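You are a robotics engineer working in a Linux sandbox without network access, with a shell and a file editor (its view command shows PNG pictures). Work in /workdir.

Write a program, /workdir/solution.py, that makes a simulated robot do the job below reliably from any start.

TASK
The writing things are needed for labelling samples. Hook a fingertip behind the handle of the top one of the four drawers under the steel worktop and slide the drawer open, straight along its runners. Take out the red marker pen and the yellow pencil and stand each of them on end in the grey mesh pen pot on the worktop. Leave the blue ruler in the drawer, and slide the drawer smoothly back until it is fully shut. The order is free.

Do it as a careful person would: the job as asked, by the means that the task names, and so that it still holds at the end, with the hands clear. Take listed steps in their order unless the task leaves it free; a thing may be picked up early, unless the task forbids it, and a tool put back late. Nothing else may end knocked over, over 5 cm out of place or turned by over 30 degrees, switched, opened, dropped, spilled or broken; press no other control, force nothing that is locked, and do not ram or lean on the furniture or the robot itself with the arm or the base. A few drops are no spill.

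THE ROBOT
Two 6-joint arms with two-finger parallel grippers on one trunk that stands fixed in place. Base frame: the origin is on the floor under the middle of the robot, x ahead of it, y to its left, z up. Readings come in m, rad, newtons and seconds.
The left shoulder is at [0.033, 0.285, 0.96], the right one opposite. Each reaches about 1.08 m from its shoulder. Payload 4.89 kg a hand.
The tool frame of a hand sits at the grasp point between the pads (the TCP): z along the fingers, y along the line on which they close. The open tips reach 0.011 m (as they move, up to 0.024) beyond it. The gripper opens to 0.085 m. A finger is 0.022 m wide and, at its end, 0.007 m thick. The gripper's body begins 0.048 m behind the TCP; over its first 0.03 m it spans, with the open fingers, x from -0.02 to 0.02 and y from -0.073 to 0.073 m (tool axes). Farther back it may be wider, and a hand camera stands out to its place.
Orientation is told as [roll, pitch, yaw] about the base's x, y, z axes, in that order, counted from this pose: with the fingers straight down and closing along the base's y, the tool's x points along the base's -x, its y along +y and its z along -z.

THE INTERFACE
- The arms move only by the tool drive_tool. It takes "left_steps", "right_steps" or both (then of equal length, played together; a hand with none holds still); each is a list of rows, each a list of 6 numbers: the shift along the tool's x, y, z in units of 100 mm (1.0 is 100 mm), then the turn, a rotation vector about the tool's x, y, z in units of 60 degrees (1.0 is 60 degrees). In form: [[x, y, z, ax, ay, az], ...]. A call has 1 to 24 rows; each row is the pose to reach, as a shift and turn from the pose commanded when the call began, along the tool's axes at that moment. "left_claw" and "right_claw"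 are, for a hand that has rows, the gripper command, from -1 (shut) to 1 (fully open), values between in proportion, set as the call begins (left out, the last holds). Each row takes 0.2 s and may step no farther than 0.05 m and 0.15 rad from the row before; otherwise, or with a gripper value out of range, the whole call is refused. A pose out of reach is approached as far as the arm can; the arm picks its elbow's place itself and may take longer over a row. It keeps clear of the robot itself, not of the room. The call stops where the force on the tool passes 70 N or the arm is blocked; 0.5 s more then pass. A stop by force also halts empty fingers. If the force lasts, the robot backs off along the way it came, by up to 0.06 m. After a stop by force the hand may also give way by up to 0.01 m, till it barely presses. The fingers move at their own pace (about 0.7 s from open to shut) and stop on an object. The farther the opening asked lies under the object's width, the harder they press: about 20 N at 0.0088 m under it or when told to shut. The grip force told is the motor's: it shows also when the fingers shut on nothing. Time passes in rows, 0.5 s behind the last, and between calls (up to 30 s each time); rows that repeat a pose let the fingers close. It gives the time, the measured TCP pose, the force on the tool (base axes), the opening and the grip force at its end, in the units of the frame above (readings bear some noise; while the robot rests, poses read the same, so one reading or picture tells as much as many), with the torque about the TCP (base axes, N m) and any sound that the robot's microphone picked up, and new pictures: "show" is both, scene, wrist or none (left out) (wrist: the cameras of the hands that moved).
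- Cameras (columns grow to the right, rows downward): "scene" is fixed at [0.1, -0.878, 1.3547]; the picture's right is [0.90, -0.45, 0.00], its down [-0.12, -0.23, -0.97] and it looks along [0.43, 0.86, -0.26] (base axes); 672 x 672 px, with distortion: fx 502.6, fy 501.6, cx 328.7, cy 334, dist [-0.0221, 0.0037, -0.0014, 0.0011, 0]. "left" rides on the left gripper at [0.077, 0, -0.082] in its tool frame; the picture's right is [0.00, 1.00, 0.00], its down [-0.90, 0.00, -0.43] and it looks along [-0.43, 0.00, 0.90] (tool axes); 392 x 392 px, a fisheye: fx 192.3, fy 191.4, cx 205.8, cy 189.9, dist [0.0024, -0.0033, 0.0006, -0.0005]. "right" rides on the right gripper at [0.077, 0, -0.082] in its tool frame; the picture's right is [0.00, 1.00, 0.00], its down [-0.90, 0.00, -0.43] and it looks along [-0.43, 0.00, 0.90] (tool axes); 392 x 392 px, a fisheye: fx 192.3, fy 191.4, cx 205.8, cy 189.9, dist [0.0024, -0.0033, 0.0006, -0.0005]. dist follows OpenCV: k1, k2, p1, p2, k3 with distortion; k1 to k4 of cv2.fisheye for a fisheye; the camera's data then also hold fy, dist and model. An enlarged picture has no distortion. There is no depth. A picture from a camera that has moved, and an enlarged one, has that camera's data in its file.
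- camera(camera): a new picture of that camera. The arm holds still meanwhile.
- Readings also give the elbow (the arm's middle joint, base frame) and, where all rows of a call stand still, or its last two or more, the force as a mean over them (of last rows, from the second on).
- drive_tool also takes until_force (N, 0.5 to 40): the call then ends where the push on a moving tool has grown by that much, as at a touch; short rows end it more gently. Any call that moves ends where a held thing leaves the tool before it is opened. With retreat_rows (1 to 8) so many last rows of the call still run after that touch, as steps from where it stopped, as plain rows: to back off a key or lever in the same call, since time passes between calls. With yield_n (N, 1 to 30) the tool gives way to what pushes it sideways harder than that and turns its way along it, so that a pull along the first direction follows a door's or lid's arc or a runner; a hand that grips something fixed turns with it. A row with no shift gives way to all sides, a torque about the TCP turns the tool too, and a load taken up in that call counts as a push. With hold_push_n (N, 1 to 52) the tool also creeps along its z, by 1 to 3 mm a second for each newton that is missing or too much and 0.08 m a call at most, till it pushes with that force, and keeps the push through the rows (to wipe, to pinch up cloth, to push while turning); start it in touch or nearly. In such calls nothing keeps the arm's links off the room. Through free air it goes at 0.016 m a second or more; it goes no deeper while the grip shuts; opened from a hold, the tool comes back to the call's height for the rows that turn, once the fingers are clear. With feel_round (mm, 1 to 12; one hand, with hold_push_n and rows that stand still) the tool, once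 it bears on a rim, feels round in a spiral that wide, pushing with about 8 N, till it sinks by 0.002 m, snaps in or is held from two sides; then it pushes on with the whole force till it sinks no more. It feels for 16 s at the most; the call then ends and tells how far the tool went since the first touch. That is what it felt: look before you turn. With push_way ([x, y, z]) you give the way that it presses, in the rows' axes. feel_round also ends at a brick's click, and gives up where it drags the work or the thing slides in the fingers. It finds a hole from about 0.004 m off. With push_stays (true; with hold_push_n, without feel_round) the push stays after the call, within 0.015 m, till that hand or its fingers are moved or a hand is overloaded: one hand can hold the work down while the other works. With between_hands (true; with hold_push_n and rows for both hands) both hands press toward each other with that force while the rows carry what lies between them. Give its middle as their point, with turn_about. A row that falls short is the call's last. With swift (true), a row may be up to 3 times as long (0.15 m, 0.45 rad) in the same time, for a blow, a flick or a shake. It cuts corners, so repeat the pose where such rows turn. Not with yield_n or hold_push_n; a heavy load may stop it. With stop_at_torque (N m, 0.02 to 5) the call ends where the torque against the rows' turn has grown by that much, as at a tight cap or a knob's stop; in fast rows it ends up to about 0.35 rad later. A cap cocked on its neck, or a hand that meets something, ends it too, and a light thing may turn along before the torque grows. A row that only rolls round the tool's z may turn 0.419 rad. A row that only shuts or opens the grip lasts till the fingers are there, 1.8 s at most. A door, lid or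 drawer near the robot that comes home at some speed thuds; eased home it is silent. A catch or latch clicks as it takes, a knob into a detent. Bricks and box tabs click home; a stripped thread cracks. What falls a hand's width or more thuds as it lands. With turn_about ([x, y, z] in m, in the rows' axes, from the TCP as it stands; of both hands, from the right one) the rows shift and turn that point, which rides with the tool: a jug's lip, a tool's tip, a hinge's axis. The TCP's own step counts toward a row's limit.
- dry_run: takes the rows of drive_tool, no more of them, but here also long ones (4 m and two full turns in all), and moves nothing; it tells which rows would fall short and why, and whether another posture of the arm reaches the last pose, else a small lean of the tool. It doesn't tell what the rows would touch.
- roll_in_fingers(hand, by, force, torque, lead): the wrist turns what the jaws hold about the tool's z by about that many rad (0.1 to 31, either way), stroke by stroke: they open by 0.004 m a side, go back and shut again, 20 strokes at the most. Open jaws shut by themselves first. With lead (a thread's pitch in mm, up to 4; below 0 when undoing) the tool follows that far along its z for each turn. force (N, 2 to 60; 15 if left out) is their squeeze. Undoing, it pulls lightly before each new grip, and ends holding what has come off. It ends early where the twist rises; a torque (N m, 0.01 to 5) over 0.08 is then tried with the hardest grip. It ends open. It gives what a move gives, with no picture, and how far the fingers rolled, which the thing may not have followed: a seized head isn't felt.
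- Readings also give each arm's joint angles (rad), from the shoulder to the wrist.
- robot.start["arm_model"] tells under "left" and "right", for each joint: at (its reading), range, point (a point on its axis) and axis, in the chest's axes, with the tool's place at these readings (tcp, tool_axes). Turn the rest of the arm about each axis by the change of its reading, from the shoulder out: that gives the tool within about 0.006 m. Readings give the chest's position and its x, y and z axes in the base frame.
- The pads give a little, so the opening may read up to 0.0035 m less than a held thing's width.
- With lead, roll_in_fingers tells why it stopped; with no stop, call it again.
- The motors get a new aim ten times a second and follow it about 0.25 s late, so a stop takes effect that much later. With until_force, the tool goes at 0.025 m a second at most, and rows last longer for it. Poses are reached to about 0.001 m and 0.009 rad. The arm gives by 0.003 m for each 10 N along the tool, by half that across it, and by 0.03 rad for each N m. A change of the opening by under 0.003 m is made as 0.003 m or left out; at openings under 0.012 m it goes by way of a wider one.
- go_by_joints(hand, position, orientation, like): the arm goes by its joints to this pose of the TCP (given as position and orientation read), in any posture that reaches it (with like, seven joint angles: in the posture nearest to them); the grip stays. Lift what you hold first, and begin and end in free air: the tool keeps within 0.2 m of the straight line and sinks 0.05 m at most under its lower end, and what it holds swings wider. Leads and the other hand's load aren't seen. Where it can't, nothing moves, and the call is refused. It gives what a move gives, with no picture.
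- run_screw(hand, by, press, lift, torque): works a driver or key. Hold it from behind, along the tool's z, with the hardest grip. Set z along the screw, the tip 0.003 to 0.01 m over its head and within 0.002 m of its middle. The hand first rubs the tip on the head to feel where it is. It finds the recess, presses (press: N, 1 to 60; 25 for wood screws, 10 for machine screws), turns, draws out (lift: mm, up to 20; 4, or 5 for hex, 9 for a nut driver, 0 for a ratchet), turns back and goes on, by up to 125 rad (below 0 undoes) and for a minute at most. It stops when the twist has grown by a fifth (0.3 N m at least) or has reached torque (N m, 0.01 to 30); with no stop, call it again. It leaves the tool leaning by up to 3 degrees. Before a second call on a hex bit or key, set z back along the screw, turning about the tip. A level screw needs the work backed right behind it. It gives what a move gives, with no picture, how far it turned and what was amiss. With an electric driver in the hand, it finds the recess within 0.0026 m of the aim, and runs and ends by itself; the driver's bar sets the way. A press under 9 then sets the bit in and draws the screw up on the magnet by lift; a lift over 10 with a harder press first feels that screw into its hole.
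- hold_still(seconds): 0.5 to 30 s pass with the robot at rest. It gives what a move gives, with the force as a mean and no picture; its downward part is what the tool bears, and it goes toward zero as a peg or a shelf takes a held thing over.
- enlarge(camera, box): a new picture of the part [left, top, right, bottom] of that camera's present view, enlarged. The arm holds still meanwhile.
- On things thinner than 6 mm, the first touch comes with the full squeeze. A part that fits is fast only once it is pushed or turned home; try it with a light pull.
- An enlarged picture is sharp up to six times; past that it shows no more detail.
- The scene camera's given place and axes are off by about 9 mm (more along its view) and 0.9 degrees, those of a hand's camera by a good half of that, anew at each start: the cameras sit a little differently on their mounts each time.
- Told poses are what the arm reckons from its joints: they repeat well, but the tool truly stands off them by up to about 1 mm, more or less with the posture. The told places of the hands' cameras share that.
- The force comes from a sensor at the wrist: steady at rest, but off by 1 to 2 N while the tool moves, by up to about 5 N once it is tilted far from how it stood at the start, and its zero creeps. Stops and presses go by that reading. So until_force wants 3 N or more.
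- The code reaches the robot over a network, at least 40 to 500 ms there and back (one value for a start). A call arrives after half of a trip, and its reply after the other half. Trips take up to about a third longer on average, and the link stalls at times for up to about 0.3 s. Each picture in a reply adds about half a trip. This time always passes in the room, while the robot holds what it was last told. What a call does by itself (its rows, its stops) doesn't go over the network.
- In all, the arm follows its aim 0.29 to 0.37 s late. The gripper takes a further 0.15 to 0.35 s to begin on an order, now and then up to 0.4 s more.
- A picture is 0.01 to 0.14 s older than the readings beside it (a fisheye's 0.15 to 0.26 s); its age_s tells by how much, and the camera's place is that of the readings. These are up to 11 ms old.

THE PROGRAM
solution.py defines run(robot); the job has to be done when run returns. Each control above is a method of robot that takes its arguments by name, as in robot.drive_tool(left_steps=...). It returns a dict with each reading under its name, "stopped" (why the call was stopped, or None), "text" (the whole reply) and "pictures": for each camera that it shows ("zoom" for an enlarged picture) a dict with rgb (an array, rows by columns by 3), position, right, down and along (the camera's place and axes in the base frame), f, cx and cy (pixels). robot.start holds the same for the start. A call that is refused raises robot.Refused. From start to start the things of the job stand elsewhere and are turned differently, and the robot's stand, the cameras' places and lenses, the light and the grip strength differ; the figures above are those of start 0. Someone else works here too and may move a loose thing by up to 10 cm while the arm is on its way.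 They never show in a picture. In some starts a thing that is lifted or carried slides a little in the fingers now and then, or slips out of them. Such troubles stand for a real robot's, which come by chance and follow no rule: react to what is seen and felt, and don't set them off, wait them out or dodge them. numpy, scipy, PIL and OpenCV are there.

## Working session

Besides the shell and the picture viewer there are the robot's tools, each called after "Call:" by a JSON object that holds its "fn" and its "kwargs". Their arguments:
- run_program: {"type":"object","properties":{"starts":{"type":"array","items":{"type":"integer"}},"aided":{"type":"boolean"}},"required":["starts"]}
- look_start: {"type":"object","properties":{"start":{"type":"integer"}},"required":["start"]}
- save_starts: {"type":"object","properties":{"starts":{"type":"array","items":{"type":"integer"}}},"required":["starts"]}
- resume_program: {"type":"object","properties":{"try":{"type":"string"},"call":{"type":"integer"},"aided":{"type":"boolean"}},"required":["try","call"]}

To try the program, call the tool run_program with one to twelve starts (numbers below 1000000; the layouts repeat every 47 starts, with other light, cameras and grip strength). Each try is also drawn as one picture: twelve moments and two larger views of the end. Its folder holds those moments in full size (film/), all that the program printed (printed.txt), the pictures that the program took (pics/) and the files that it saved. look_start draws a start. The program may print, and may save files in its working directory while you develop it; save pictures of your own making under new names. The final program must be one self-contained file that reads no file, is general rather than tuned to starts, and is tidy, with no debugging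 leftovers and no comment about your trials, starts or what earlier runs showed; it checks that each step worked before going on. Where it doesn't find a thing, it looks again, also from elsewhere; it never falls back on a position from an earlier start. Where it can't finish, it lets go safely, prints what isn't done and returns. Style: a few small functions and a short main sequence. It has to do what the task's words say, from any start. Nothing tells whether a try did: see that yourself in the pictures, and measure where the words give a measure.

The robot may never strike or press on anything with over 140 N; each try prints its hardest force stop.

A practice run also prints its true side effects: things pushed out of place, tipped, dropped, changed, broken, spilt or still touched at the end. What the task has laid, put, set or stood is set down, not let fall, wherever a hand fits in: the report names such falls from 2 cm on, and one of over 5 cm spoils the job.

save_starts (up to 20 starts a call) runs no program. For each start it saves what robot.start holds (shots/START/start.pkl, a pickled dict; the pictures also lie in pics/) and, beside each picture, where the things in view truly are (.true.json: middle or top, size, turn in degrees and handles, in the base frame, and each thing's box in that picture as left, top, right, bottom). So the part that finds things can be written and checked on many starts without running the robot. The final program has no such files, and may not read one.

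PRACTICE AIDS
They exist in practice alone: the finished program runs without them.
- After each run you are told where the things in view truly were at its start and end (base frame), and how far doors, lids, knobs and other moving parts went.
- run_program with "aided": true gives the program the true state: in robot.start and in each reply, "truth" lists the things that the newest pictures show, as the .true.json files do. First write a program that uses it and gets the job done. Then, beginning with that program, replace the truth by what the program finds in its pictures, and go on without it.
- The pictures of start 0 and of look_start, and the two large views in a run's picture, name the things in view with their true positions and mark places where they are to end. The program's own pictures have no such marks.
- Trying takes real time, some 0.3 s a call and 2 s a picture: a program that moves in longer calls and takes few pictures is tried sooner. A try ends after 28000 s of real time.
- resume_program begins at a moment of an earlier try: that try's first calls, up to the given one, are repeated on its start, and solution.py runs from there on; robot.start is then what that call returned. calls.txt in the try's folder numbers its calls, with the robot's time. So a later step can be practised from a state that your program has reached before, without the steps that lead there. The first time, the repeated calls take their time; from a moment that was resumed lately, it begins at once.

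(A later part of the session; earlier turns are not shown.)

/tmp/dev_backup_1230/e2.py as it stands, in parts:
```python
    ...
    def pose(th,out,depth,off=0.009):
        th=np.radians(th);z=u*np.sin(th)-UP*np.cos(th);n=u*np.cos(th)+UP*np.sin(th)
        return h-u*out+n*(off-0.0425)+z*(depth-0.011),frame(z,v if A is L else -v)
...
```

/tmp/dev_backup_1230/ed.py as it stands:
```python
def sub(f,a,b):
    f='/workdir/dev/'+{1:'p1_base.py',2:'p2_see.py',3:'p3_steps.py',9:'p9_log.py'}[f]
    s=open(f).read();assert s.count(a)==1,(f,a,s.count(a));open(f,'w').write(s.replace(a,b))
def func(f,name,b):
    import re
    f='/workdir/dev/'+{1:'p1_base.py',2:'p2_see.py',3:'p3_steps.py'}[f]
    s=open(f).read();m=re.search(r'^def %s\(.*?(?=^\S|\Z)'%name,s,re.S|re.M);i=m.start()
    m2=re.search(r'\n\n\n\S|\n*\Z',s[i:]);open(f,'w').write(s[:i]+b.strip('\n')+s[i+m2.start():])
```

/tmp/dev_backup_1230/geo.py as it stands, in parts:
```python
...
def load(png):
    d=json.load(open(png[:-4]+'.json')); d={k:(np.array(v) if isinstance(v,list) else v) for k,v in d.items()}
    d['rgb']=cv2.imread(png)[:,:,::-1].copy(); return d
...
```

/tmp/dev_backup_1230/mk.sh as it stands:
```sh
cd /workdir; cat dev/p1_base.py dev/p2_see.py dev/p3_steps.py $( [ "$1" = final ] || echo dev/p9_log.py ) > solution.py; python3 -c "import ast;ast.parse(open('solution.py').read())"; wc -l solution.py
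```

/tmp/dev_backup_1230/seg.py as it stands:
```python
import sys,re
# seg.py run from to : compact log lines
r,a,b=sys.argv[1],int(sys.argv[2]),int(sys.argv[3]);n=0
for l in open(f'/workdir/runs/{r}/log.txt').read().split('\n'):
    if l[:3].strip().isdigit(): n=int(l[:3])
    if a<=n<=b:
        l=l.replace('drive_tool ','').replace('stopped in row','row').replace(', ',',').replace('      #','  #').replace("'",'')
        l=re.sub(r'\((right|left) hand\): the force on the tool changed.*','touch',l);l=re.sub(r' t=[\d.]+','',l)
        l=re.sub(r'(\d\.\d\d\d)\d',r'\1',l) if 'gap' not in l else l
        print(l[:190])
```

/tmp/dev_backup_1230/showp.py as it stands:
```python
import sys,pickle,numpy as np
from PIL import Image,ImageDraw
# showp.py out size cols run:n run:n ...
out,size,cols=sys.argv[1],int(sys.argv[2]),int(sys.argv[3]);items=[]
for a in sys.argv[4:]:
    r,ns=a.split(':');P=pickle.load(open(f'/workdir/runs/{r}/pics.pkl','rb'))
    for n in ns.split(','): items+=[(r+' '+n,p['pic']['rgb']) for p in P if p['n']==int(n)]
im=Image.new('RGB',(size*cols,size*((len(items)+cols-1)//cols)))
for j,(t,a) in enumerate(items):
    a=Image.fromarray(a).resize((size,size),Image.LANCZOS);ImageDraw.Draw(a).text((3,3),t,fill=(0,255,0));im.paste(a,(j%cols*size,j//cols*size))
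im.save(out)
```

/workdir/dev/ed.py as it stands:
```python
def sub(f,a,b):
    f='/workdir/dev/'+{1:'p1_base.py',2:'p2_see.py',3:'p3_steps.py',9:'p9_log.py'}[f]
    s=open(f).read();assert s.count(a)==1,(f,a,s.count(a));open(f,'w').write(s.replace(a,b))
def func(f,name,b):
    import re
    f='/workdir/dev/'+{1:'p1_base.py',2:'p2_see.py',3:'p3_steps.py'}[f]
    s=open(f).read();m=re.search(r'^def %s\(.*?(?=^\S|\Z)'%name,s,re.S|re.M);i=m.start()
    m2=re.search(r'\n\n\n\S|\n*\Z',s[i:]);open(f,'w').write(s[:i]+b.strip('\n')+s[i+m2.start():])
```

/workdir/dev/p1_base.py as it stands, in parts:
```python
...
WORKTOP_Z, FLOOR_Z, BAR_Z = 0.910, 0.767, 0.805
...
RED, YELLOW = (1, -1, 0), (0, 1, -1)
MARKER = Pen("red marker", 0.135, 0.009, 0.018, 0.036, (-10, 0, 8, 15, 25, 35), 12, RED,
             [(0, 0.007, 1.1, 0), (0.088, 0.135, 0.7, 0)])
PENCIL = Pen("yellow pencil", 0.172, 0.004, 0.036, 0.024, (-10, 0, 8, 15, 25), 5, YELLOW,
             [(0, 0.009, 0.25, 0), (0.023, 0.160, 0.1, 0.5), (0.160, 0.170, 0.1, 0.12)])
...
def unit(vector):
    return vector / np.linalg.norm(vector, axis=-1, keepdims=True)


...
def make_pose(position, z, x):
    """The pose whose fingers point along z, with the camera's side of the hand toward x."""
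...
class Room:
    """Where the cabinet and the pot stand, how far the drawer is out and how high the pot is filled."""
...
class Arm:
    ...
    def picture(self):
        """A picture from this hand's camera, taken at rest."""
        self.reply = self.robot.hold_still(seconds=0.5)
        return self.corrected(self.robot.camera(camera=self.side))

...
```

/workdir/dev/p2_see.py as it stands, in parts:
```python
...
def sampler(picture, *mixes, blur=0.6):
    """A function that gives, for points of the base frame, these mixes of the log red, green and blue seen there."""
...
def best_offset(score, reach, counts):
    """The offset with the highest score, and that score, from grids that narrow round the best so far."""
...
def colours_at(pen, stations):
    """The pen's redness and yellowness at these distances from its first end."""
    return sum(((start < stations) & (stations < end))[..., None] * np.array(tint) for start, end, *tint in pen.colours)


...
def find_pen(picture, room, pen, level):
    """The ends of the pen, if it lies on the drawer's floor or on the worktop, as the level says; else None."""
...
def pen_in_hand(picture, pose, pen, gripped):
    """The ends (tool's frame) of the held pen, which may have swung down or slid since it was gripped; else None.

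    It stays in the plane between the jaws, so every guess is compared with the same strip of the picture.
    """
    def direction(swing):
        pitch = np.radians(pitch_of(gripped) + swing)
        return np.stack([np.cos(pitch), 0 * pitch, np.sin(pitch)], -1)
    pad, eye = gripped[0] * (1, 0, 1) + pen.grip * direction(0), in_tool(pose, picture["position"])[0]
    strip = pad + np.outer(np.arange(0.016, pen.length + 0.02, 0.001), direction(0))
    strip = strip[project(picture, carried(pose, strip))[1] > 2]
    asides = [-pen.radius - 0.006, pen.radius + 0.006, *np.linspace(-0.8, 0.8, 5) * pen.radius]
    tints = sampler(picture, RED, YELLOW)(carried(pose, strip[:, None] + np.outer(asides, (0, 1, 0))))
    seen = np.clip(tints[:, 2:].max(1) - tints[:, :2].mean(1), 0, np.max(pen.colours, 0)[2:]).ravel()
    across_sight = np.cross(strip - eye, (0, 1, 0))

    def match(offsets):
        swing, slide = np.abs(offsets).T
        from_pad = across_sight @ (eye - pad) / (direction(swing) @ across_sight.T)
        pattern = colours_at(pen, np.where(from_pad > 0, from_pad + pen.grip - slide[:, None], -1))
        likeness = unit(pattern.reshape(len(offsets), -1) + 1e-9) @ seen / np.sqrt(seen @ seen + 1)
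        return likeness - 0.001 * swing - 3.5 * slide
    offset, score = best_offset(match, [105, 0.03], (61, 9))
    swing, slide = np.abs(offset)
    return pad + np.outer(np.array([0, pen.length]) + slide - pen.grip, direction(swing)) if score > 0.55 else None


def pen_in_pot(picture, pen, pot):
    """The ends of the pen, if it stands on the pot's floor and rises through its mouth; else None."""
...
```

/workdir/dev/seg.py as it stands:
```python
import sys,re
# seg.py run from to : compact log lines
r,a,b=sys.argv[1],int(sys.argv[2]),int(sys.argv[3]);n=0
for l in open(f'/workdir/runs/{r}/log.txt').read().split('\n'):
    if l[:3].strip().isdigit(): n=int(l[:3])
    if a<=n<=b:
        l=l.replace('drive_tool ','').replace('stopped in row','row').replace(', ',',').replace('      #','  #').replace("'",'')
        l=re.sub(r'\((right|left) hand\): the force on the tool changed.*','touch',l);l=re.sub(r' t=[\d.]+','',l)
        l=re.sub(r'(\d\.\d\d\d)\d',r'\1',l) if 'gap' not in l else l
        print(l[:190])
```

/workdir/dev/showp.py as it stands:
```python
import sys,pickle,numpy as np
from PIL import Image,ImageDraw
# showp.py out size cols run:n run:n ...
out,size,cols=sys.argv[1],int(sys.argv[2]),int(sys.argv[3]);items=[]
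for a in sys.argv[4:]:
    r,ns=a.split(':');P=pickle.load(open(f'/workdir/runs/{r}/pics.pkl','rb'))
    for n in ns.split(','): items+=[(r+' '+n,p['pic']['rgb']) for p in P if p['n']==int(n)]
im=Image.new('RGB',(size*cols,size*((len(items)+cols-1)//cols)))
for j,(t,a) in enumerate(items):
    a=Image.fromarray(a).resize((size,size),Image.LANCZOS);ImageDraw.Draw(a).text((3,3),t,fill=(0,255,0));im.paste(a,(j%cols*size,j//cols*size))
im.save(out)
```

View /tmp/m.png

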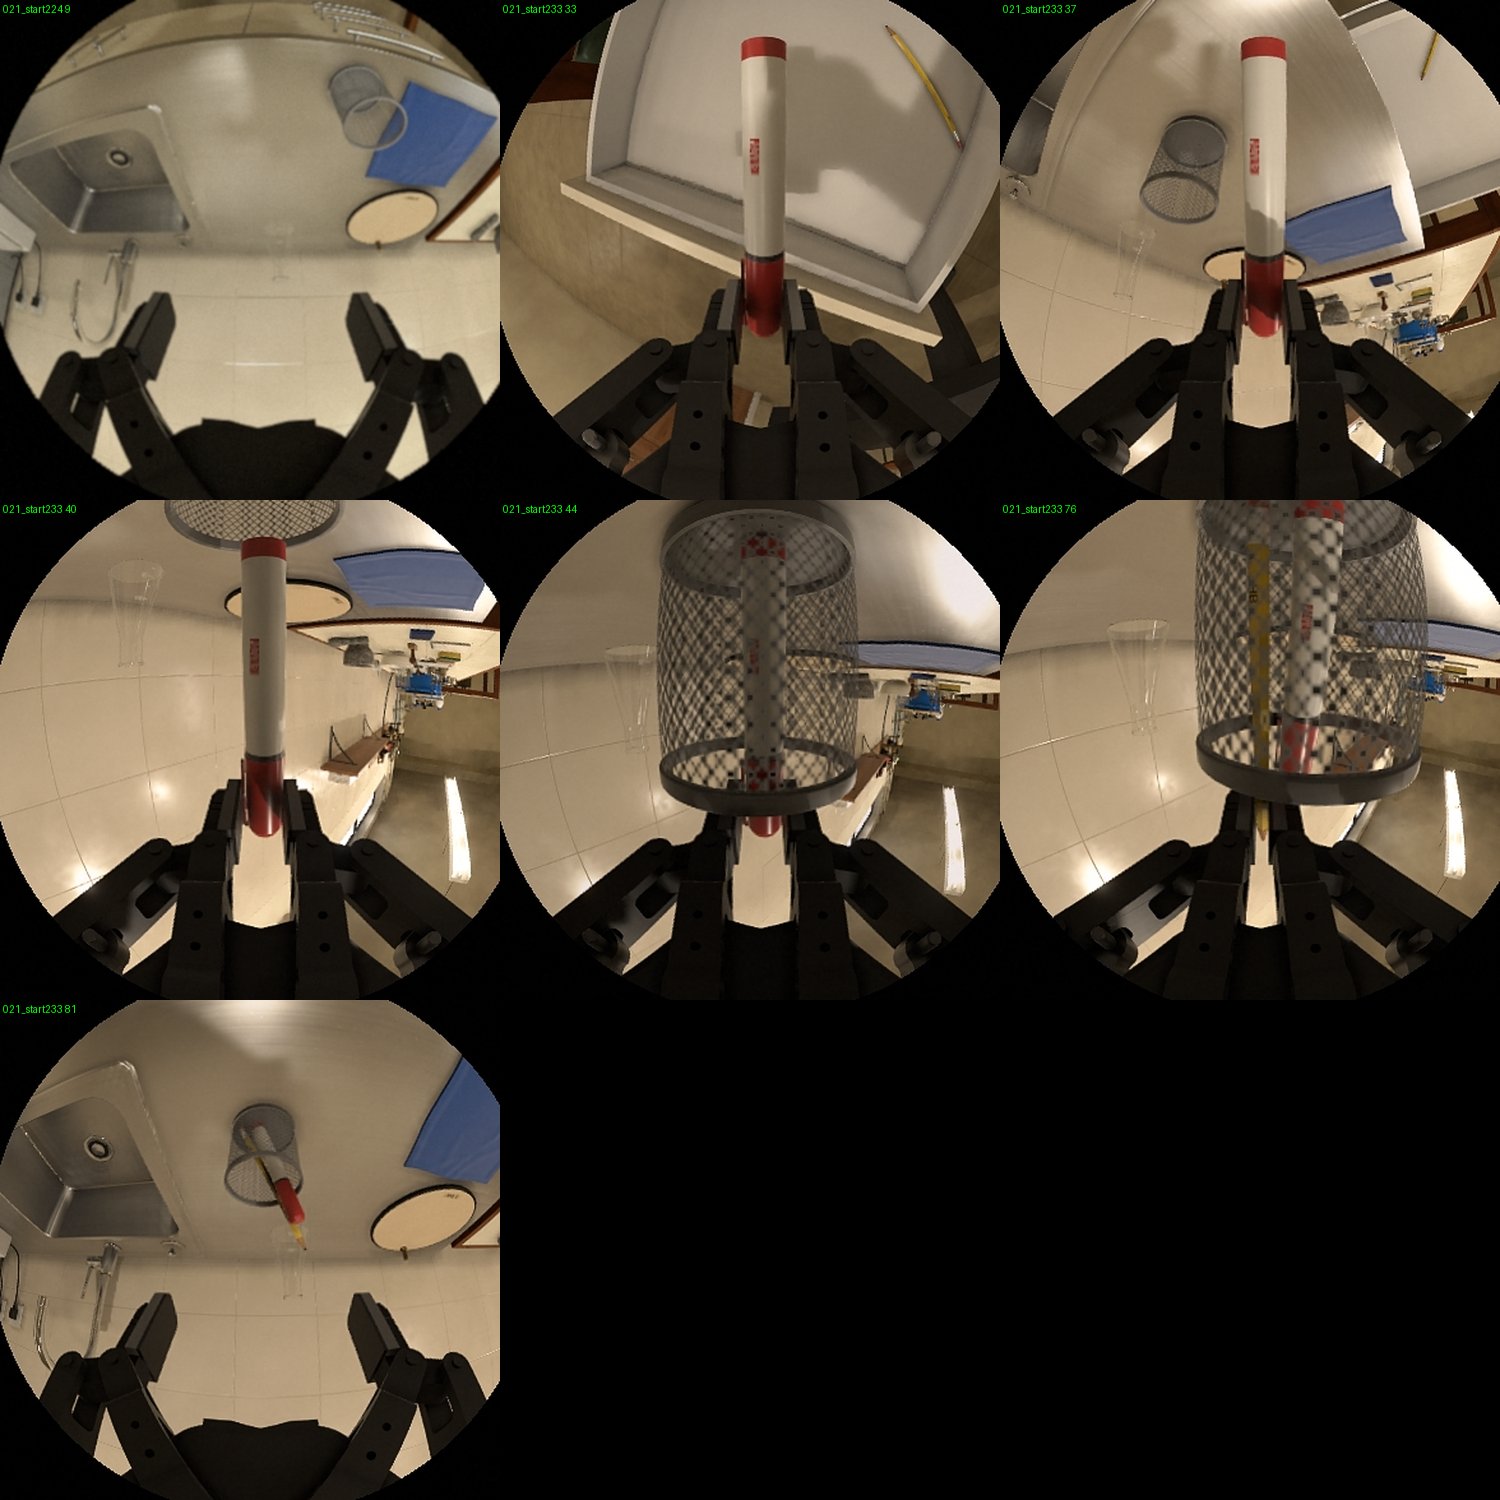

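```bash
cd /workdir; cat > /tmp/e4.py <<'EOF'
exec(open('/workdir/dev/ed.py').read())
sub(2,"direction(swing)) if score > 0.55 else None","direction(swing)) if score > 0.45 else None")
EOF
python3 /tmp/e4.py; cat dev/res.py; cat dev/p7_resume.py; for r in 223 228 231 233; do echo $r; grep -A2 "travel<stand_pen" runs/021_start$r/log.txt | cut -c1-150 | grep -v "^--" | head -12; done; head -40 runs/021_start228/calls.txt | cut -c1-100 | tail -5
```

```text
import sys,re,subprocess
# res.py run opening pot_top 'body'  : builds solution.py for resume_program
L=open(f'/workdir/runs/{sys.argv[1]}/log.txt').read()
m=re.findall(r'mount_error \[\] -> (.*)',L);r=eval(re.findall(r'fit_cabinet \[\] -> (\[.*\]) score',L)[-1]);pot=re.findall(r'find_pot \[\] -> (\[.*?\])',L)[-1]
subprocess.run('sh /workdir/dev/mk.sh',shell=True)
open('/workdir/solution.py','a').write(open('/workdir/dev/p7_resume.py').read()+f'''
def _body(arms,room):
    {sys.argv[4]}
def _run(robot):
    room=Room({r[0][:2]},np.radians({r[1]}));room.opening={sys.argv[2]};room.pot=np.array({pot});room.pot_top={sys.argv[3]}
    _resume(robot,[{m[0]},{m[1]}],room,_body)
''')

def _resume(robot, mounts, room, body):
    global mount_error
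    robot.start=dict(robot.start,pictures={'left':0,'right':1});mount_error=lambda i,pose: np.array(mounts[i])
    arms=[Arm(robot,'left'),Arm(robot,'right')]
    for arm in arms: arm.gap=float(arm.reading('finger_gap'))
    body(arms,room)
223
 30 drive_tool travel<stand_pen right n=16 t=78.6 p=[0.8455, -0.4231, 1.1342] F=[0.9, 0.7, 0.2] gap=0.0165
 32 camera stand_pen
      # find_pot [] -> [0.9184, -0.5084, 0.91] score 0.94
 33 drive_tool travel<stand_pen right n=7 t=82.1 p=[0.9177, -0.5077, 1.1509] F=[1.4, 1.6, -1.5] gap=0.0165
 35 camera stand_pen
      # pen_in_hand ['red marker'] -> [[-0.0151, 0.0, 0.0143], [0.1187, 0.0, 0.0326]] score 0.95
 59 drive_tool travel<stand_pen right n=18 t=132.5 p=[0.8441, -0.42, 1.1775] F=[1.1, 0.9, -0.1] gap=0.0067
 61 camera stand_pen
      # find_pot [] -> [0.9172, -0.5059, 0.91] score 0.83
 62 drive_tool travel<stand_pen right n=10 t=137.2 p=[0.9058, -0.4827, 1.2108] F=[2.8, 1.5, -0.9] gap=0.0067
 64 camera stand_pen
      # pen_in_hand ['yellow pencil'] -> [[-0.0351, 0.0, 0.0175], [0.1352, 0.0, 0.0417]] score 0.98
228
 39 drive_tool travel<stand_pen left n=13 t=104.2 p=[0.5809, -0.0113, 1.0679] F=[-0.4, 0.1, -0.2] gap=0.0168
 40 drive_tool travel<stand_pen left n=12 t=107.3 p=[0.7771, -0.0975, 1.1332] F=[0.4, 0.4, 0.2] gap=0.0164
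 42 camera stand_pen
      # find_pot [] -> [0.7831, -0.2096, 0.91] score 0.95
 43 drive_tool travel<stand_pen left n=7 t=110.6 p=[0.7807, -0.2086, 1.15] F=[1.3, 0.7, 0.4] gap=0.0164
 45 camera stand_pen
      # pen_in_hand ['red marker'] -> [[-0.0155, 0.0, 0.0149], [0.1173, 0.0, 0.039]] score 0.96
 70 drive_tool travel<stand_pen right n=13 t=169.9 p=[0.606, 0.0138, 1.0893] F=[-1.1, -0.9, -1.0] gap=0.0070
 71 drive_tool travel<stand_pen right n=13 t=173.2 p=[0.6836, -0.1547, 1.1762] F=[-0.8, -0.6, -0.9] gap=0.0066
 73 camera stand_pen
      # find_pot [] -> [0.7856, -0.2071, 0.91] score 0.85
 74 drive_tool travel<stand_pen right n=10 t=177.8 p=[0.7663, -0.1909, 1.2072] F=[-1.9, -0.1, -1.5] gap=0.0066
231
 31 drive_tool travel<stand_pen left n=14 t=87.6 p=[0.9126, 0.0391, 1.1335] F=[-2.9, 0.8, -0.7] gap=0.0201
 33 camera stand_pen
      # find_pot [] -> [0.9455, -0.0713, 0.91] score 0.99
 34 drive_tool travel<stand_pen left n=8 t=91.5 p=[0.9445, -0.0696, 1.1492] F=[-4.9, 0.8, -2.5] gap=0.0201
 36 camera stand_pen
      # pen_in_hand ['red marker'] -> [[-0.0173, 0.0, 0.0147], [0.1165, 0.0, 0.0326]] score 0.75
 60 drive_tool travel<stand_pen left n=14 t=141.9 p=[0.9109, 0.0402, 1.1776] F=[-2.6, 0.6, -1.2] gap=0.0068
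 62 camera stand_pen
      # find_pot [] -> [0.9455, -0.07, 0.91] score 0.88
 63 drive_tool travel<stand_pen left n=12 t=147.2 p=[0.9532, -0.0502, 1.2082] F=[-5.4, 0.9, -3.0] gap=0.0068
 65 camera stand_pen
      # pen_in_hand ['yellow pencil'] -> [[-0.0359, 0.0, 0.0218], [0.1361, -0.0, 0.0214]] score 0.97
233
 34 drive_tool travel<stand_pen right n=13 t=107.2 p=[0.781, -0.0023, 1.0667] F=[1.4, 0.0, -0.3] gap=0.0204
 35 drive_tool travel<stand_pen right n=13 t=110.8 p=[0.8667, -0.231, 1.1351] F=[1.7, -0.4, 0.2] gap=0.0204
 37 camera stand_pen
      # find_pot [] -> [0.9549, -0.3021, 0.91] score 0.97
 38 drive_tool travel<stand_pen right n=12 t=116.1 p=[0.9486, -0.3025, 1.1515] F=[3.6, -0.3, 0.8] gap=0.0204
 40 camera stand_pen
      # pen_in_hand ['red marker'] -> [[-0.0148, 0.0, 0.0213], [0.1202, 0.0, 0.0214]] score 0.67
 66 drive_tool travel<stand_pen right n=12 t=187.0 p=[0.8682, -0.2303, 1.1758] F=[2.4, 0.2, 0.1] gap=0.0068
 68 camera stand_pen
      # find_pot [] -> [0.9537, -0.3021, 0.91] score 0.87
 69 drive_tool travel<stand_pen right n=9 t=192.4 p=[0.9594, -0.3228, 1.2044] F=[3.7, -0.5, 0.9] gap=0.0068
 71 camera stand_pen
36 99.8 s drive_tool
37 100.8 s hold_still
38 100.9 s camera
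39 104.2 s drive_tool
40 107.3 s drive_tool
```

```bash
cd /workdir; python3 dev/res.py 021_start231 0.443 0.098 'arms[0].jaws(0.04);pot_pen(arms,room,MARKER)'
```

```text
1016 solution.py
```

Call:
{"fn": "resume_program", "kwargs": {"try": "021_start231", "call": 31, "aided": true}}

```text
start 231: the program ran to its end; ended at 220 s after 59 calls; force stops 0; side effects: none; picture: runs/022_start231/film.png
truly, at the start (base frame, m): top sink unit drawer middle [0.975, 0.164, 0.787], slid to 0.0 (shut 0.0, open 0.475); pen pot middle [0.944, -0.07, 0.959], turned -70.0 degrees
truly, at the end (base frame, m): top sink unit drawer middle [0.532, 0.164, 0.787], slid to 0.4433 (shut 0.0, open 0.475); marker pen middle [0.959, -0.065, 0.979], turned -160.0 degrees; pen pot middle [0.944, -0.07, 0.959], turned -70.0 degrees; pencil middle [0.515, 0.182, 0.771], turned -13.0 degrees; conical flask middle [1.21, -0.03, 0.982], turned -90.0 degrees; microfibre cloth middle [0.882, 0.248, 0.913], its own corners [[0.768, 0.366, 0.913], [0.763, 0.142, 0.914], [0.989, 0.135, 0.913], [0.994, 0.359, 0.914]], 100% lying open
truly, parts that move: top sink unit drawer slides from 0 (shut) to 475 (open) mm: 0 at the start, 0 to 443.3 on the way, 443.3 at the end; second sink unit drawer slides from 0 (shut) to 475 (open) mm: 0 at the start, 0 to 0 on the way, 0 at the end; third sink unit drawer slides from 0 (shut) to 475 (open) mm: 0 at the start, 0 to 0 on the way, 0 at the end
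```

```bash
cd /workdir; python3 dev/seg.py 022_start231 1 45 | cut -c1-220
```

```text
  1 jaws<_body<_resume left n=5 p=[0.9126,0.039,1.1335] F=[-2.8,0.6,-0.6] gap=0.0403 !!heard thud
  2 travel<look_at<locate_pen<_body<_resume left n=14 p=[0.5248,0.162,1.0797] F=[-0.5,-0.2,0.5] gap=0.0851
  4 camera look_at<locate_pen<_body<_resume [marker pen [1.018,-0.013,0.919] yaw -25.0 z [0.91,0.928]] [pen pot [0.944,-0.07,0.959] yaw -70.0 z [0.91,1.008]] [pencil [0.515,0.182,0.771] yaw 
  # find_pen [red marker] -> None score 0.18
  5 travel<look_at<locate_pen<_body<_resume left n=7 p=[0.6004,0.2636,0.9849] F=[-3.8,-0.8,0.3] gap=0.0851
  7 camera look_at<locate_pen<_body<_resume
  # find_pen [red marker] -> None score 0.16
  8 travel<look_at<locate_pen<_body<_resume left n=8 p=[0.6022,0.0625,0.9831] F=[-3.6,-0.1,0.2] gap=0.0851
 10 camera look_at<locate_pen<_body<_resume
  # find_pen [red marker] -> None score 0.19
 11 travel<look_at<locate_pen<_body<_resume left n=12 p=[0.8298,0.1635,1.2103] F=[-3.3,-0.2,-0.1] gap=0.0851
 13 camera look_at<locate_pen<_body<_resume
  # find_pen [red marker] -> [[0.956,0.015,0.919],[1.079,-0.041,0.919]] score 0.83 ERR 0
  # plan_nudge [red marker] -> [left,[pose,pose,pose,pose,pose]]
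 14 travel<nudge_pen<_body<_resume left n=11 p=[0.9305,0.0543,1.0286] F=[-1.8,1.0,-1.2] gap=0.0000
 15 nudge_pen<_body<_resume left n=18 p=[0.9703,0.0126,0.96] F=[-1.7,1.0,-1.0] gap=0.0000
 16 feel<nudge_pen<_body<_resume left n=14 p=[0.9705,0.0128,0.9521] F=[-1.3,1.0,0.1] gap=0.0000 STOP row 7 touch
 17 nudge_pen<_body<_resume left n=21 p=[0.8974,0.0461,0.952] F=[0.1,0.1,1.8] gap=0.0000
 18 nudge_pen<_body<_resume left n=4 p=[0.8444,0.102,1.0515] F=[-1.6,0.6,-2.0] gap=0.0000
  # nudge_pen [red marker] -> None
 19 travel<look_at<locate_pen<_body<_resume left n=13 p=[0.526,0.1636,1.0832] F=[-0.6,-0.1,0.2] gap=0.0851
 21 camera look_at<locate_pen<_body<_resume [marker pen [0.943,0.022,0.919] yaw -25.0 z [0.91,0.928]]
  # find_pen [red marker] -> None score 0.18
 22 travel<look_at<locate_pen<_body<_resume left n=7 p=[0.5994,0.2632,0.9834] F=[-3.5,-0.6,0.0] gap=0.0851
 24 camera look_at<locate_pen<_body<_resume
  # find_pen [red marker] -> None score 0.22
 25 travel<look_at<locate_pen<_body<_resume left n=8 p=[0.6025,0.063,0.9834] F=[-3.5,-0.3,0.0] gap=0.0851
 27 camera look_at<locate_pen<_body<_resume
  # find_pen [red marker] -> None score 0.19
 28 travel<look_at<locate_pen<_body<_resume left n=12 p=[0.8302,0.1654,1.2084] F=[-2.5,-0.2,-0.1] gap=0.0851
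 30 camera look_at<locate_pen<_body<_resume
  # find_pen [red marker] -> [[0.883,0.050,0.919],[1.005,-0.007,0.919]] score 0.86 ERR 1
  # plan [right,[[0.883,0.050,0.919],[1.005,-0.007,0.919]],35,4]
 31 travel<take_turn<take_pen<_body<_resume left n=20 p=[0.4391,0.6091,1.3305] F=[-0.4,-0.4,-0.2] gap=0.0851
 32 travel<take_pen<_body<_resume right n=23 p=[0.5894,-0.3525,1.213] F=[-0.3,0.1,0.1] gap=0.0357
 33 travel<take_pen<_body<_resume right n=23 p=[0.8314,0.0671,1.0191] F=[-0.6,1.0,0.0] gap=0.0357
 35 camera take_pen<_body<_resume
  # find_pen [red marker] -> [[0.885,0.050,0.919],[1.007,-0.007,0.919]] score 0.91 ERR 4
 36 take_pen<_body<_resume right n=5 p=[0.8761,0.0516,0.959] F=[-1.1,1.2,-0.5] gap=0.0357
 37 feel<take_pen<_body<_resume right n=15 p=[0.891,0.0465,0.9362] F=[-0.1,1.1,0.8] gap=0.0357 STOP row 15 touch
 38 take_pen<_body<_resume right n=1 p=[0.891,0.0464,0.9371] F=[-0.3,1.0,0.1] gap=0.0357
 39 jaws<take_pen<_body<_resume right n=5 p=[0.891,0.0464,0.937] F=[-0.4,1.1,-0.2] gap=0.0167
 40 take_pen<_body<_resume right n=6 p=[0.891,0.0464,1.0042] F=[-0.3,1.4,-0.7] gap=0.0167
  # take_pen [red marker] -> [pen,[[-0.015,-0.0,0.011],[0.094,0.000,0.089]]]
 42 camera stand_pen<_body<_resume [marker pen [0.943,0.022,0.986] yaw -26.0 z [0.977,0.996]]
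  # pen_in_hand [red marker] -> [[-0.013,0.0,0.012],[0.096,0.0,0.090]] score 0.94 TRUEMOVE [-3.0,1.0,-2.0] SEENMOVE [2.0,-0.0,1.0]
 43 travel<stand_pen<_body<_resume right n=15 p=[0.864,0.0107,1.1185] F=[0.1,1.1,-0.6] gap=0.0167
 44 travel<stand_pen<_body<_resume right n=14 p=[0.834,-0.0262,1.1354] F=[-0.6,0.5,-0.8] gap=0.0167
```

```bash
cd /workdir; python3 dev/res.py 021_start231 0.443 0.14 'arms[0].jaws(0.03);pot_pen(arms,room,PENCIL);shut_drawer(arms,room)'
```

```text
1016 solution.py
```

Call:
{"fn": "resume_program", "kwargs": {"try": "021_start231", "call": 60, "aided": true}}

```text
start 231: the program ran to its end; ended at 257 s after 49 calls; force stops 0; side effects: none; picture: runs/023_start231/film.png
truly, at the start (base frame, m): top sink unit drawer middle [0.975, 0.164, 0.787], slid to 0.0 (shut 0.0, open 0.475); pen pot middle [0.944, -0.07, 0.959], turned -70.0 degrees
truly, at the end (base frame, m): top sink unit drawer middle [0.975, 0.164, 0.787], slid to -0.0 (shut 0.0, open 0.475); marker pen middle [0.958, -0.077, 0.98], turned -26.0 degrees; pen pot middle [0.944, -0.07, 0.959], turned -70.0 degrees; pencil middle [0.952, -0.086, 0.986], turned 144.0 degrees; microfibre cloth middle [0.882, 0.248, 0.913], its own corners [[0.768, 0.366, 0.913], [0.763, 0.142, 0.914], [0.989, 0.135, 0.913], [0.994, 0.359, 0.914]], 100% lying open
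truly, parts that move: top sink unit drawer slides from 0 (shut) to 475 (open) mm: 0 at the start, 0 to 443.3 on the way, -0 at the end; second sink unit drawer slides from 0 (shut) to 475 (open) mm: 0 at the start, 0 to 0 on the way, 0 at the end; third sink unit drawer slides from 0 (shut) to 475 (open) mm: 0 at the start, 0 to 0 on the way, 0 at the end
```

```bash
cd /workdir; python3 dev/res.py 021_start223 0.464 0.14 'arms[1].jaws(0.03);pot_pen(arms,room,PENCIL);shut_drawer(arms,room)'
```

```text
1016 solution.py
```

Call:
{"fn": "resume_program", "kwargs": {"try": "021_start223", "call": 59, "aided": true}}

```text
start 223: the program crashed; ended at 173 s after 18 calls; force stops 0; side effects: pencil was dropped, not set down; picture: runs/024_start223/film.png
truly, at the start (base frame, m): top sink unit drawer middle [1.088, -0.29, 0.787], slid to 0.0 (shut 0.0, open 0.475); pen pot middle [0.918, -0.505, 0.959], turned 2.0 degrees
truly, at the end (base frame, m): top sink unit drawer middle [0.76, 0.038, 0.787], slid to 0.464 (shut 0.0, open 0.475); marker pen middle [0.935, -0.505, 0.98], turned 177.0 degrees; pen pot middle [0.918, -0.505, 0.959], turned 2.0 degrees; pencil middle [0.947, -0.429, 0.914], turned 176.0 degrees
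truly, parts that move: top sink unit drawer slides from 0 (shut) to 475 (open) mm: 0 at the start, 0 to 464 on the way, 464 at the end; second sink unit drawer slides from 0 (shut) to 475 (open) mm: 0 at the start, 0 to 0 on the way, 0 at the end; third sink unit drawer slides from 0 (shut) to 475 (open) mm: 0 at the start, 0 to 0 on the way, 0 at the end; tap spout turns from 0 (shut) to 60 (open) degrees: 0 at the start, 0 to 0 on the way, 0 at the end
Traceback (most recent call last):
  File "solution.py", line 1014, in run
    try: _run(LOG)
         ~~~~^^^^^
  File "solution.py", line 1029, in _run
    _resume(robot,[[0.0014, -0.0034, 0.0063],[0.0012, 0.0031, 0.0091]],room,_body)
    ~~~~~~~^^^^^^^^^^^^^^^^^^^^^^^^^^^^^^^^^^^^^^^^^^^^^^^^^^^^^^^^^^^^^^^^^^^^^^^
  File "solution.py", line 1023, in _resume
    body(arms,room)
    ~~~~^^^^^^^^^^^
  File "solution.py", line 1026, in _body
    arms[1].jaws(0.03);pot_pen(arms,room,PENCIL);shut_drawer(arms,room)
                       ~~~~~~~^^^^^^^^^^^^^^^^^^
  File "solution.py", line 910, in pot_pen
    nudge_pen(arms, room, pen, ends)
    ~~~~~~~~~^^^^^^^^^^^^^^^^^^^^^^^
  File "solution.py", line 997, in move
    LOG.scores=[];r=f(*a,**k);pens=[x for x in a if isinstance(x,Pen)];extra=''
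                    ~^^^^^^^^
  File "solution.py", line 781, in nudge_pen
    raise Trouble("it lies out of reach")
<run_path>.Trouble: it lies out of reach
```

```bash
cd /workdir; python3 dev/res.py 021_start228 0.453 0.14 'arms[1].jaws(0.03);pot_pen(arms,room,PENCIL);shut_drawer(arms,room)'
```

```text
1016 solution.py
```

Call:
{"fn": "resume_program", "kwargs": {"try": "021_start228", "call": 71, "aided": true}}

```text
start 228: the program crashed; ended at 677 s after 207 calls; force stops 0; side effects: pencil on the floor; picture: runs/025_start228/film.png
truly, at the start (base frame, m): top sink unit drawer middle [0.925, 0.114, 0.787], slid to 0.0 (shut 0.0, open 0.475); pen pot middle [0.784, -0.207, 0.959], turned 131.0 degrees
truly, at the end (base frame, m): top sink unit drawer middle [0.472, 0.114, 0.787], slid to 0.4533 (shut 0.0, open 0.475); marker pen middle [0.796, -0.219, 0.98], turned 140.0 degrees; pen pot middle [0.784, -0.207, 0.959], turned 131.0 degrees; microfibre cloth middle [0.832, 0.195, 0.913], its own corners [[0.713, 0.307, 0.913], [0.716, 0.084, 0.914], [0.943, 0.086, 0.913], [0.939, 0.31, 0.914]], 100% lying open; ruler middle [0.753, 0.16, 0.769], turned -90.0 degrees; ceramic plate middle [1.1, 0.23, 0.932], turned -90.0 degrees; ink pad middle [0.84, 0.58, 0.916], turned -96.0 degrees
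truly, parts that move: top sink unit drawer slides from 0 (shut) to 475 (open) mm: 0 at the start, 0 to 453.3 on the way, 453.3 at the end; second sink unit drawer slides from 0 (shut) to 475 (open) mm: 0 at the start, 0 to 0 on the way, 0 at the end; third sink unit drawer slides from 0 (shut) to 475 (open) mm: 0 at the start, 0 to 0 on the way, 0 at the end
Traceback (most recent call last):
  File "solution.py", line 1014, in run
    try: _run(LOG)
         ~~~~^^^^^
  File "solution.py", line 1029, in _run
    _resume(robot,[[-0.0025, 0.0013, 0.0047],[-0.0042, -0.0003, -0.0024]],room,_body)
    ~~~~~~~^^^^^^^^^^^^^^^^^^^^^^^^^^^^^^^^^^^^^^^^^^^^^^^^^^^^^^^^^^^^^^^^^^^^^^^^^^
  File "solution.py", line 1023, in _resume
    body(arms,room)
    ~~~~^^^^^^^^^^^
  File "solution.py", line 1026, in _body
    arms[1].jaws(0.03);pot_pen(arms,room,PENCIL);shut_drawer(arms,room)
                       ~~~~~~~^^^^^^^^^^^^^^^^^^
  File "solution.py", line 923, in pot_pen
    raise Trouble("it got away too often")
<run_path>.Trouble: it got away too often
```

```bash
cd /workdir; python3 dev/summ.py '02[3-5]_*'
```

```text
023_start231 n=49 t=256.9 heard:thud@1 no-find_penP@4 no-find_penP(0.47)@7 no-find_penP(0.53)@10 takeP standP | pen=0.90 hand=0.97 pot=0.87 inpot=0.84 | 
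024_start223 n=18 t=171.7 no-find_penP@4 no-find_penP@10 no-find_penP@13 no-plan_nudgeP@18 | pen=0.91 | 
025_start228 n=207 t=676.8 heard:thud@1 no-find_penP@4 no-find_penP@7 no-find_penP(0.28)@10 no-find_penP(0.53)@14 find_penP-err611@18 find_penP-err460@22 no-take_penP@22 no-find_penP@25 no-find_penP@28 no-find_penP(0.04)@31 no-find_penP(0.42)@34 find_penP-err605@38 find_penP-err563@42 no-take_penP@42 no-find_penP@45 no-find_penP@48 no-find_penP(0.26)@51 no-find_penP(0.47)@54 find_penP-err608@58 find_penP-err466@62 no-take_penP@62 no-find_penP@65 no-find_penP@68 no-find_penP(0.10)@71 no-find_penP(0.42)@74 find_penP-err608@78 find_penP-err562@82 no-take_penP@82 no-find_penP@85 no-find_penP@88 no-find_penP(0.25)@91 no-find_penP(0.40)@94 find_penP-err605@98 nudgeP no-find_penP@107 no-find_penP@110 no-find_penP(0.11)@113 no-find_penP(0.43)@116 find_penP-err602@120 nudgeP no-find_penP@129 no-find_penP@132 no-find_penP(0.22)@135 no-find_penP(0.39)@138 | pen=0.61 | 
```

```bash
cd /workdir; grep "find_pen" runs/025_start228/log.txt | grep -v None | cut -c1-170 | head -8; python3 dev/showp.py /tmp/m.png 500 3 025_start228:18,22,42 024_start223:18 023_start231:7,10; cat runs/0{14,16,17,18,19,20,21}_*/log.txt | grep "# find_pen" | sed 's/.*-> \(None\)\?.*score \([0-9.]*\).*/\1 \2/' | sort | uniq -c | head -30
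```

```text
      # find_pen ['yellow pencil'] -> [[0.6717, 0.4013, 0.914], [0.72, 0.2362, 0.914]] score 0.64 ERR 611
      # find_pen ['yellow pencil'] -> [[0.8622, -0.3881, 0.914], [0.8142, -0.2229, 0.914]] score 0.70 ERR 460
      # find_pen ['yellow pencil'] -> [[0.6735, 0.3939, 0.914], [0.72, 0.2283, 0.914]] score 0.63 ERR 605
      # find_pen ['yellow pencil'] -> [[0.714, 0.3363, 0.914], [0.7117, 0.1643, 0.914]] score 0.81 ERR 563
      # find_pen ['yellow pencil'] -> [[0.6701, 0.398, 0.914], [0.7197, 0.2333, 0.914]] score 0.63 ERR 608
      # find_pen ['yellow pencil'] -> [[0.8671, -0.3943, 0.914], [0.8179, -0.2294, 0.914]] score 0.71 ERR 466
      # find_pen ['yellow pencil'] -> [[0.6702, 0.3987, 0.914], [0.7196, 0.2339, 0.914]] score 0.65 ERR 608
      # find_pen ['yellow pencil'] -> [[0.7141, 0.3359, 0.914], [0.7114, 0.1639, 0.914]] score 0.82 ERR 562
      1  0.82
      3  0.83
     14  0.84
     14  0.85
     27  0.86
     20  0.87
     39  0.88
     23  0.89
     35  0.90
     59  0.91
     35  0.92
     25  0.93
      9  0.94
     18  0.95
     44  0.96
     13  0.97
```

View /tmp/m.png

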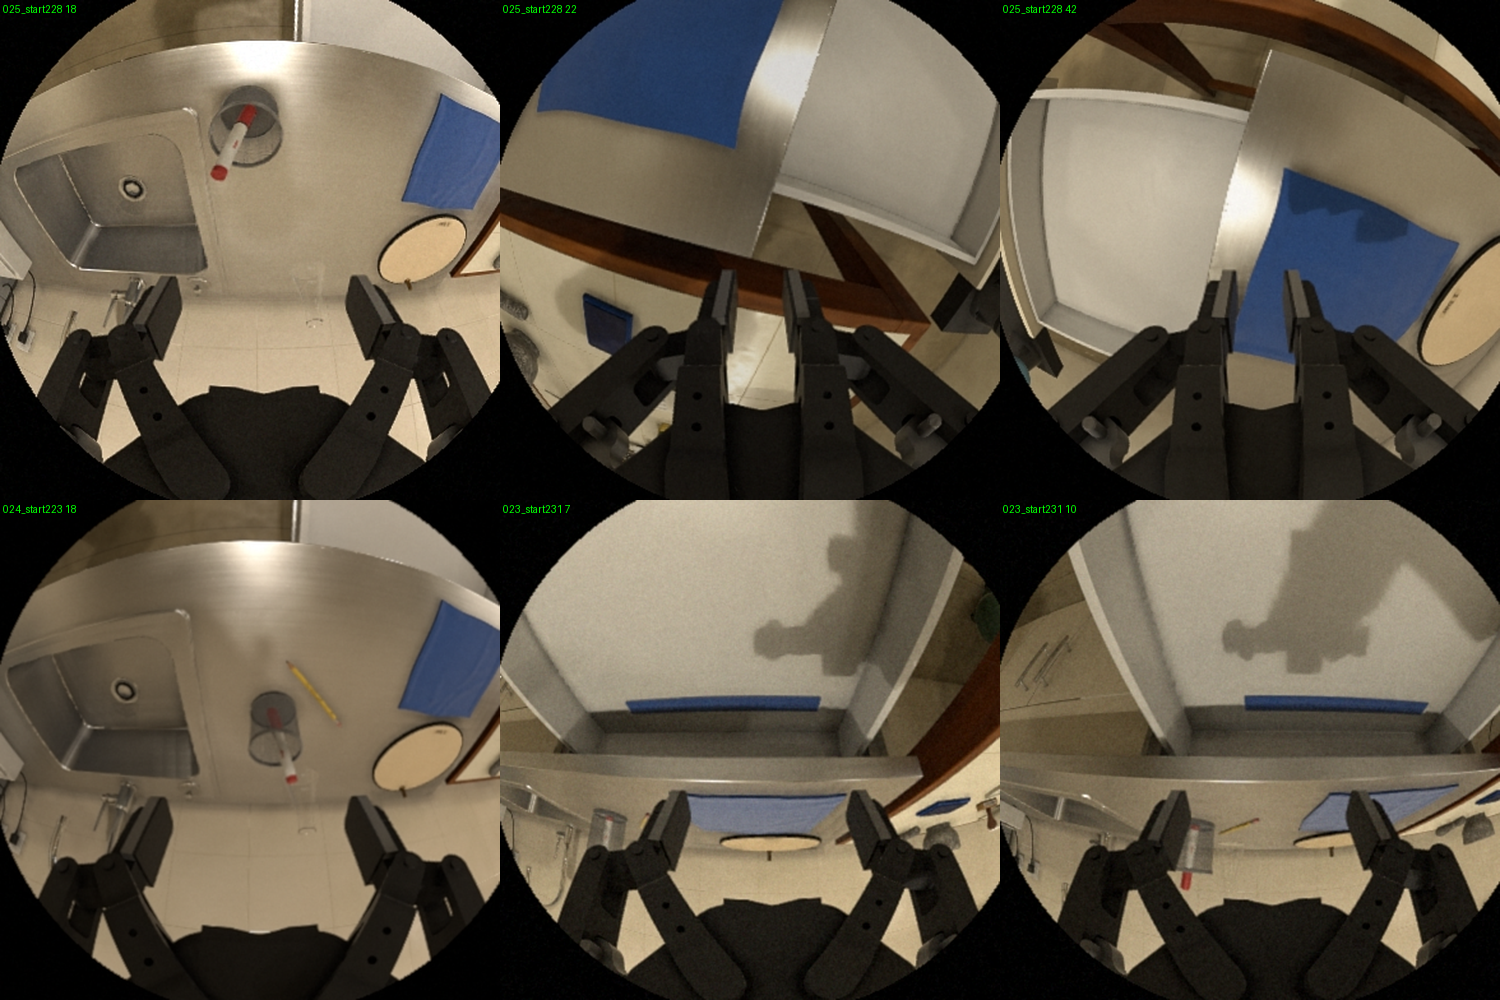

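```bash
cd /workdir; cat > dev/t_pen2.py <<'EOF'
import sys,re,glob,pickle,numpy as np
from multiprocessing import Pool
src=''.join(open('/workdir/dev/'+f).read() for f in('p1_base.py','p2_see.py','p3_steps.py'));exec(src)
def collect():
    out=[]
    for r in sorted(glob.glob('/workdir/runs/01[467]_*')+glob.glob('/workdir/runs/02[2-5]_*')+['/workdir/runs/020_start220','/workdir/runs/018_start105']):
        L=open(r+'/log.txt').read();P={p['n']:p for p in pickle.load(open(r+'/pics.pkl','rb'))};name=r.split('/')[-1]
        L0=open('/workdir/runs/021_'+name[4:]+'/log.txt').read() if name[:3] in('022','023','024','025') else L
        mounts=[np.array(eval(m)) for m in re.findall(r'mount_error \[\] -> (.*)',L0)];c=eval(re.findall(r'fit_cabinet \[\] -> (\[.*\]) score',L0)[-1]);n=0
        for l in L.split('\n'):
            if l[:3].strip().isdigit(): n=int(l[:3]);continue
            m=re.match(r"\s+# (find_pen|find_pot) \[(.*?)\] -> (.*)",l)
            if not m or n not in P or (name[:3]=='025' and n>45): continue
            f,p,rest=m.groups();q=P[n];side=q['kw']['camera'];st=q['state']
            axes=Rotation.from_euler('xyz',st[side+'_orientation']).as_matrix();pose=make_pose(st[side+'_position'],-axes[:,2],-axes[:,0])
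            pic=dict(q['pic'],position=q['pic']['position']+pose[:3,:3]@mounts[side=='right']);T={t['name']:t for t in q['truth'] or []}
            o=dict(run=name,n=n,pic=pic,f=f,room=c,T={k:(v['centre'],v['yaw']) for k,v in T.items() if k in('marker pen','pencil','pen pot')},marker='marker' in p,aided=bool(q['truth']),who=q['who'])
            if f=='find_pen': o['level']=WORKTOP_Z if (pose[2,3]>1.15 or '0.91' in rest[:30] and pose[2,3]>1.0) else FLOOR_Z
            elif rest.startswith('None'): continue
            else: o['pot']=np.array(eval(rest.split(' score')[0]))
            out.append(o)
    return out
def new_fit(picture, pen, ends_for, reach, counts):
    tints = sampler(picture, RED, YELLOW)
    stations = np.linspace(-0.014, pen.length + 0.014, 81)
    pattern = unit(colours_at(pen, stations).ravel())
    def match(offsets):
        ends = ends_for(offsets)
        along = unit(ends[:, 1:] - ends[:, :1])
        axis = ends[:, :1] + stations[:, None] * along
        across = unit(np.cross(along, axis - picture["position"]))
        on, beside = (np.array([tints(axis + k * across), tints(axis - k * across)]) for k in (0.6 * pen.radius, pen.radius + 0.005))
        seen = np.maximum(on.mean(0) - beside.max(0), 0).reshape(len(ends), -1)
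        return seen @ pattern / np.sqrt((seen ** 2).sum(1) + 1)
    offset, score = best_offset(match, reach, counts)
    return score, ends_for(offset[None])[0]
old_fit=fit_pen
def job(o):
    global fit_pen
    res=[]
    for f in (old_fit,new_fit):
        fits=[]
        def rec(*a): r=f(*a);fits.append(r);return r
        fit_pen=rec
        if o['f']=='find_pen':
            room=Room(o['room'][0][:2],np.radians(o['room'][1]));room.opening=0.45
            find_pen(o['pic'],room,MARKER if o['marker'] else PENCIL,o['level']);res.append(max(fits,key=lambda r:r[0],default=(0,None)))
        else:
            s=[]
            for pen in (MARKER,PENCIL): fits.clear();pen_in_pot(o['pic'],pen,o['pot']);s.append(max(fits,key=lambda r:r[0]))
            res.append(s)
    return {k:v for k,v in o.items() if k!='pic'},res
if __name__=='__main__':
    D=collect();D=[o for i,o in enumerate(D) if o['f']=='find_pen' or i%2==0 or o['run'][:3]>='020'];print(len(D),flush=True)
    with Pool(2) as p: pickle.dump(p.map(job,D),open('/tmp/pen2.pkl','wb'))
EOF
OMP_NUM_THREADS=1 OPENBLAS_NUM_THREADS=1 timeout 1500 python3 dev/t_pen2.py
cat > /tmp/q.py <<'EOF'
import pickle,numpy as np
R=pickle.load(open('/tmp/pen2.pkl','rb'));np.set_printoptions(precision=2,suppress=True)
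for k in (0,1):
    print('old' if k==0 else 'new')
    for mk in (True,False):
        pos=[];neg=[]
        for o,r in R:
            if o['f']!='find_pen' or o['marker']!=mk or not o['aided']: continue
            t=o['T'].get('marker pen' if mk else 'pencil');s,e=r[k]
            if t and e is not None and abs(t[0][2]-o['level'])<0.02 and np.linalg.norm(e.mean(0)-t[0])<0.04:
                d=e.mean(0)-t[0];a=(e[1]-e[0])/np.linalg.norm(e[1]-e[0]);yaw=(np.degrees(np.arctan2(a[1],a[0]))-t[1]+90)%180-90
                pos.append((s,1000*abs(d@a),1000*abs(d@[-a[1],a[0],0]),abs(yaw),'take' in o['who']))
            else: neg.append((round(float(s),2),o['run'][1:],o['n']))
        p=np.array(pos);c=p[p[:,4]==1];print(' ',mk,len(p),'score',np.percentile(p[:,0],[0,5,50]),'close: along',np.percentile(c[:,1],[50,95,100]),'across',np.percentile(c[:,2],[50,95,100]),'yaw',np.percentile(c[:,3],[50,95,100]),'neg',sorted(neg)[-4:])
    for j,nm in enumerate(('marker pen','pencil')):
        pos=[];neg=[]
        for o,r in R:
            if o['f']!='find_pot' or not o['aided']: continue
            t=o['T'].get(nm);s,e=r[k][j]
            if t and np.linalg.norm(np.array(t[0])-o['pot']-[0,0,0.07])<0.04: pos.append((s,1000*np.linalg.norm(e.mean(0)-t[0])))
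            else: neg.append(s)
        print('  pot',nm,len(pos),np.percentile(pos,[0,5,50,100],axis=0).T.tolist().__repr__()[:0],np.percentile(np.array(pos)[:,0],[0,5,50]),np.percentile(np.array(pos)[:,1],[50,100]),'neg',len(neg),np.sort(neg)[-3:])
    print('  220',[(o['n'],np.round([x[0] for x in r[k]],2).tolist()) for o,r in R if o['run']=='020_start220' and o['f']=='find_pot'])
EOF
python3 /tmp/q.py
```

```text
300
old
  True 77 score [0.83 0.85 0.89] close: along [0.9  3.8  4.31] across [1.13 3.27 3.66] yaw [0.63 1.12 1.88] neg [(0.18, '22_start231', 21), (0.18, '22_start231', 27), (0.2, '22_start231', 24), (0.23, '22_start231', 10)]
  False 85 score [0.83 0.86 0.93] close: along [0.99 2.44 2.81] across [0.7  2.51 3.16] yaw [0.39 0.92 1.91] neg [(0.63, '25_start228', 38), (0.64, '25_start228', 18), (0.7, '25_start228', 22), (0.81, '25_start228', 42)]
  pot marker pen 58  [0.35 0.45 0.77] [ 5.3  33.11] neg 37 [0.1  0.13 0.29]
  pot pencil 20  [0.74 0.76 0.9 ] [14.67 24.52] neg 75 [0.27 0.35 0.41]
  220 [(9, [0.06, 0.14]), (42, [0.06, 0.13]), (55, [0.68, 0.15]), (73, [0.69, 0.17]), (86, [0.64, 0.55])]
new
  True 77 score [0.83 0.85 0.89] close: along [0.9  3.81 4.32] across [1.12 3.27 3.66] yaw [0.53 1.16 1.6 ] neg [(0.17, '22_start231', 21), (0.17, '22_start231', 27), (0.2, '22_start231', 10), (0.2, '22_start231', 24)]
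  False 85 score [0.83 0.85 0.93] close: along [1.   2.13 2.8 ] across [0.69 2.5  3.16] yaw [0.36 0.92 1.91] neg [(0.33, '25_start228', 38), (0.4, '23_start231', 7), (0.4, '25_start228', 42), (0.51, '25_start228', 14)]
  pot marker pen 58  [0.52 0.6  0.77] [ 5.2  23.61] neg 37 [0.06 0.08 0.15]
  pot pencil 20  [0.8 0.8 0.9] [14.62 24.52] neg 75 [0.22 0.22 0.23]
  220 [(9, [0.04, 0.09]), (42, [0.05, 0.08]), (55, [0.68, 0.15]), (73, [0.69, 0.13]), (86, [0.63, 0.56])]
```

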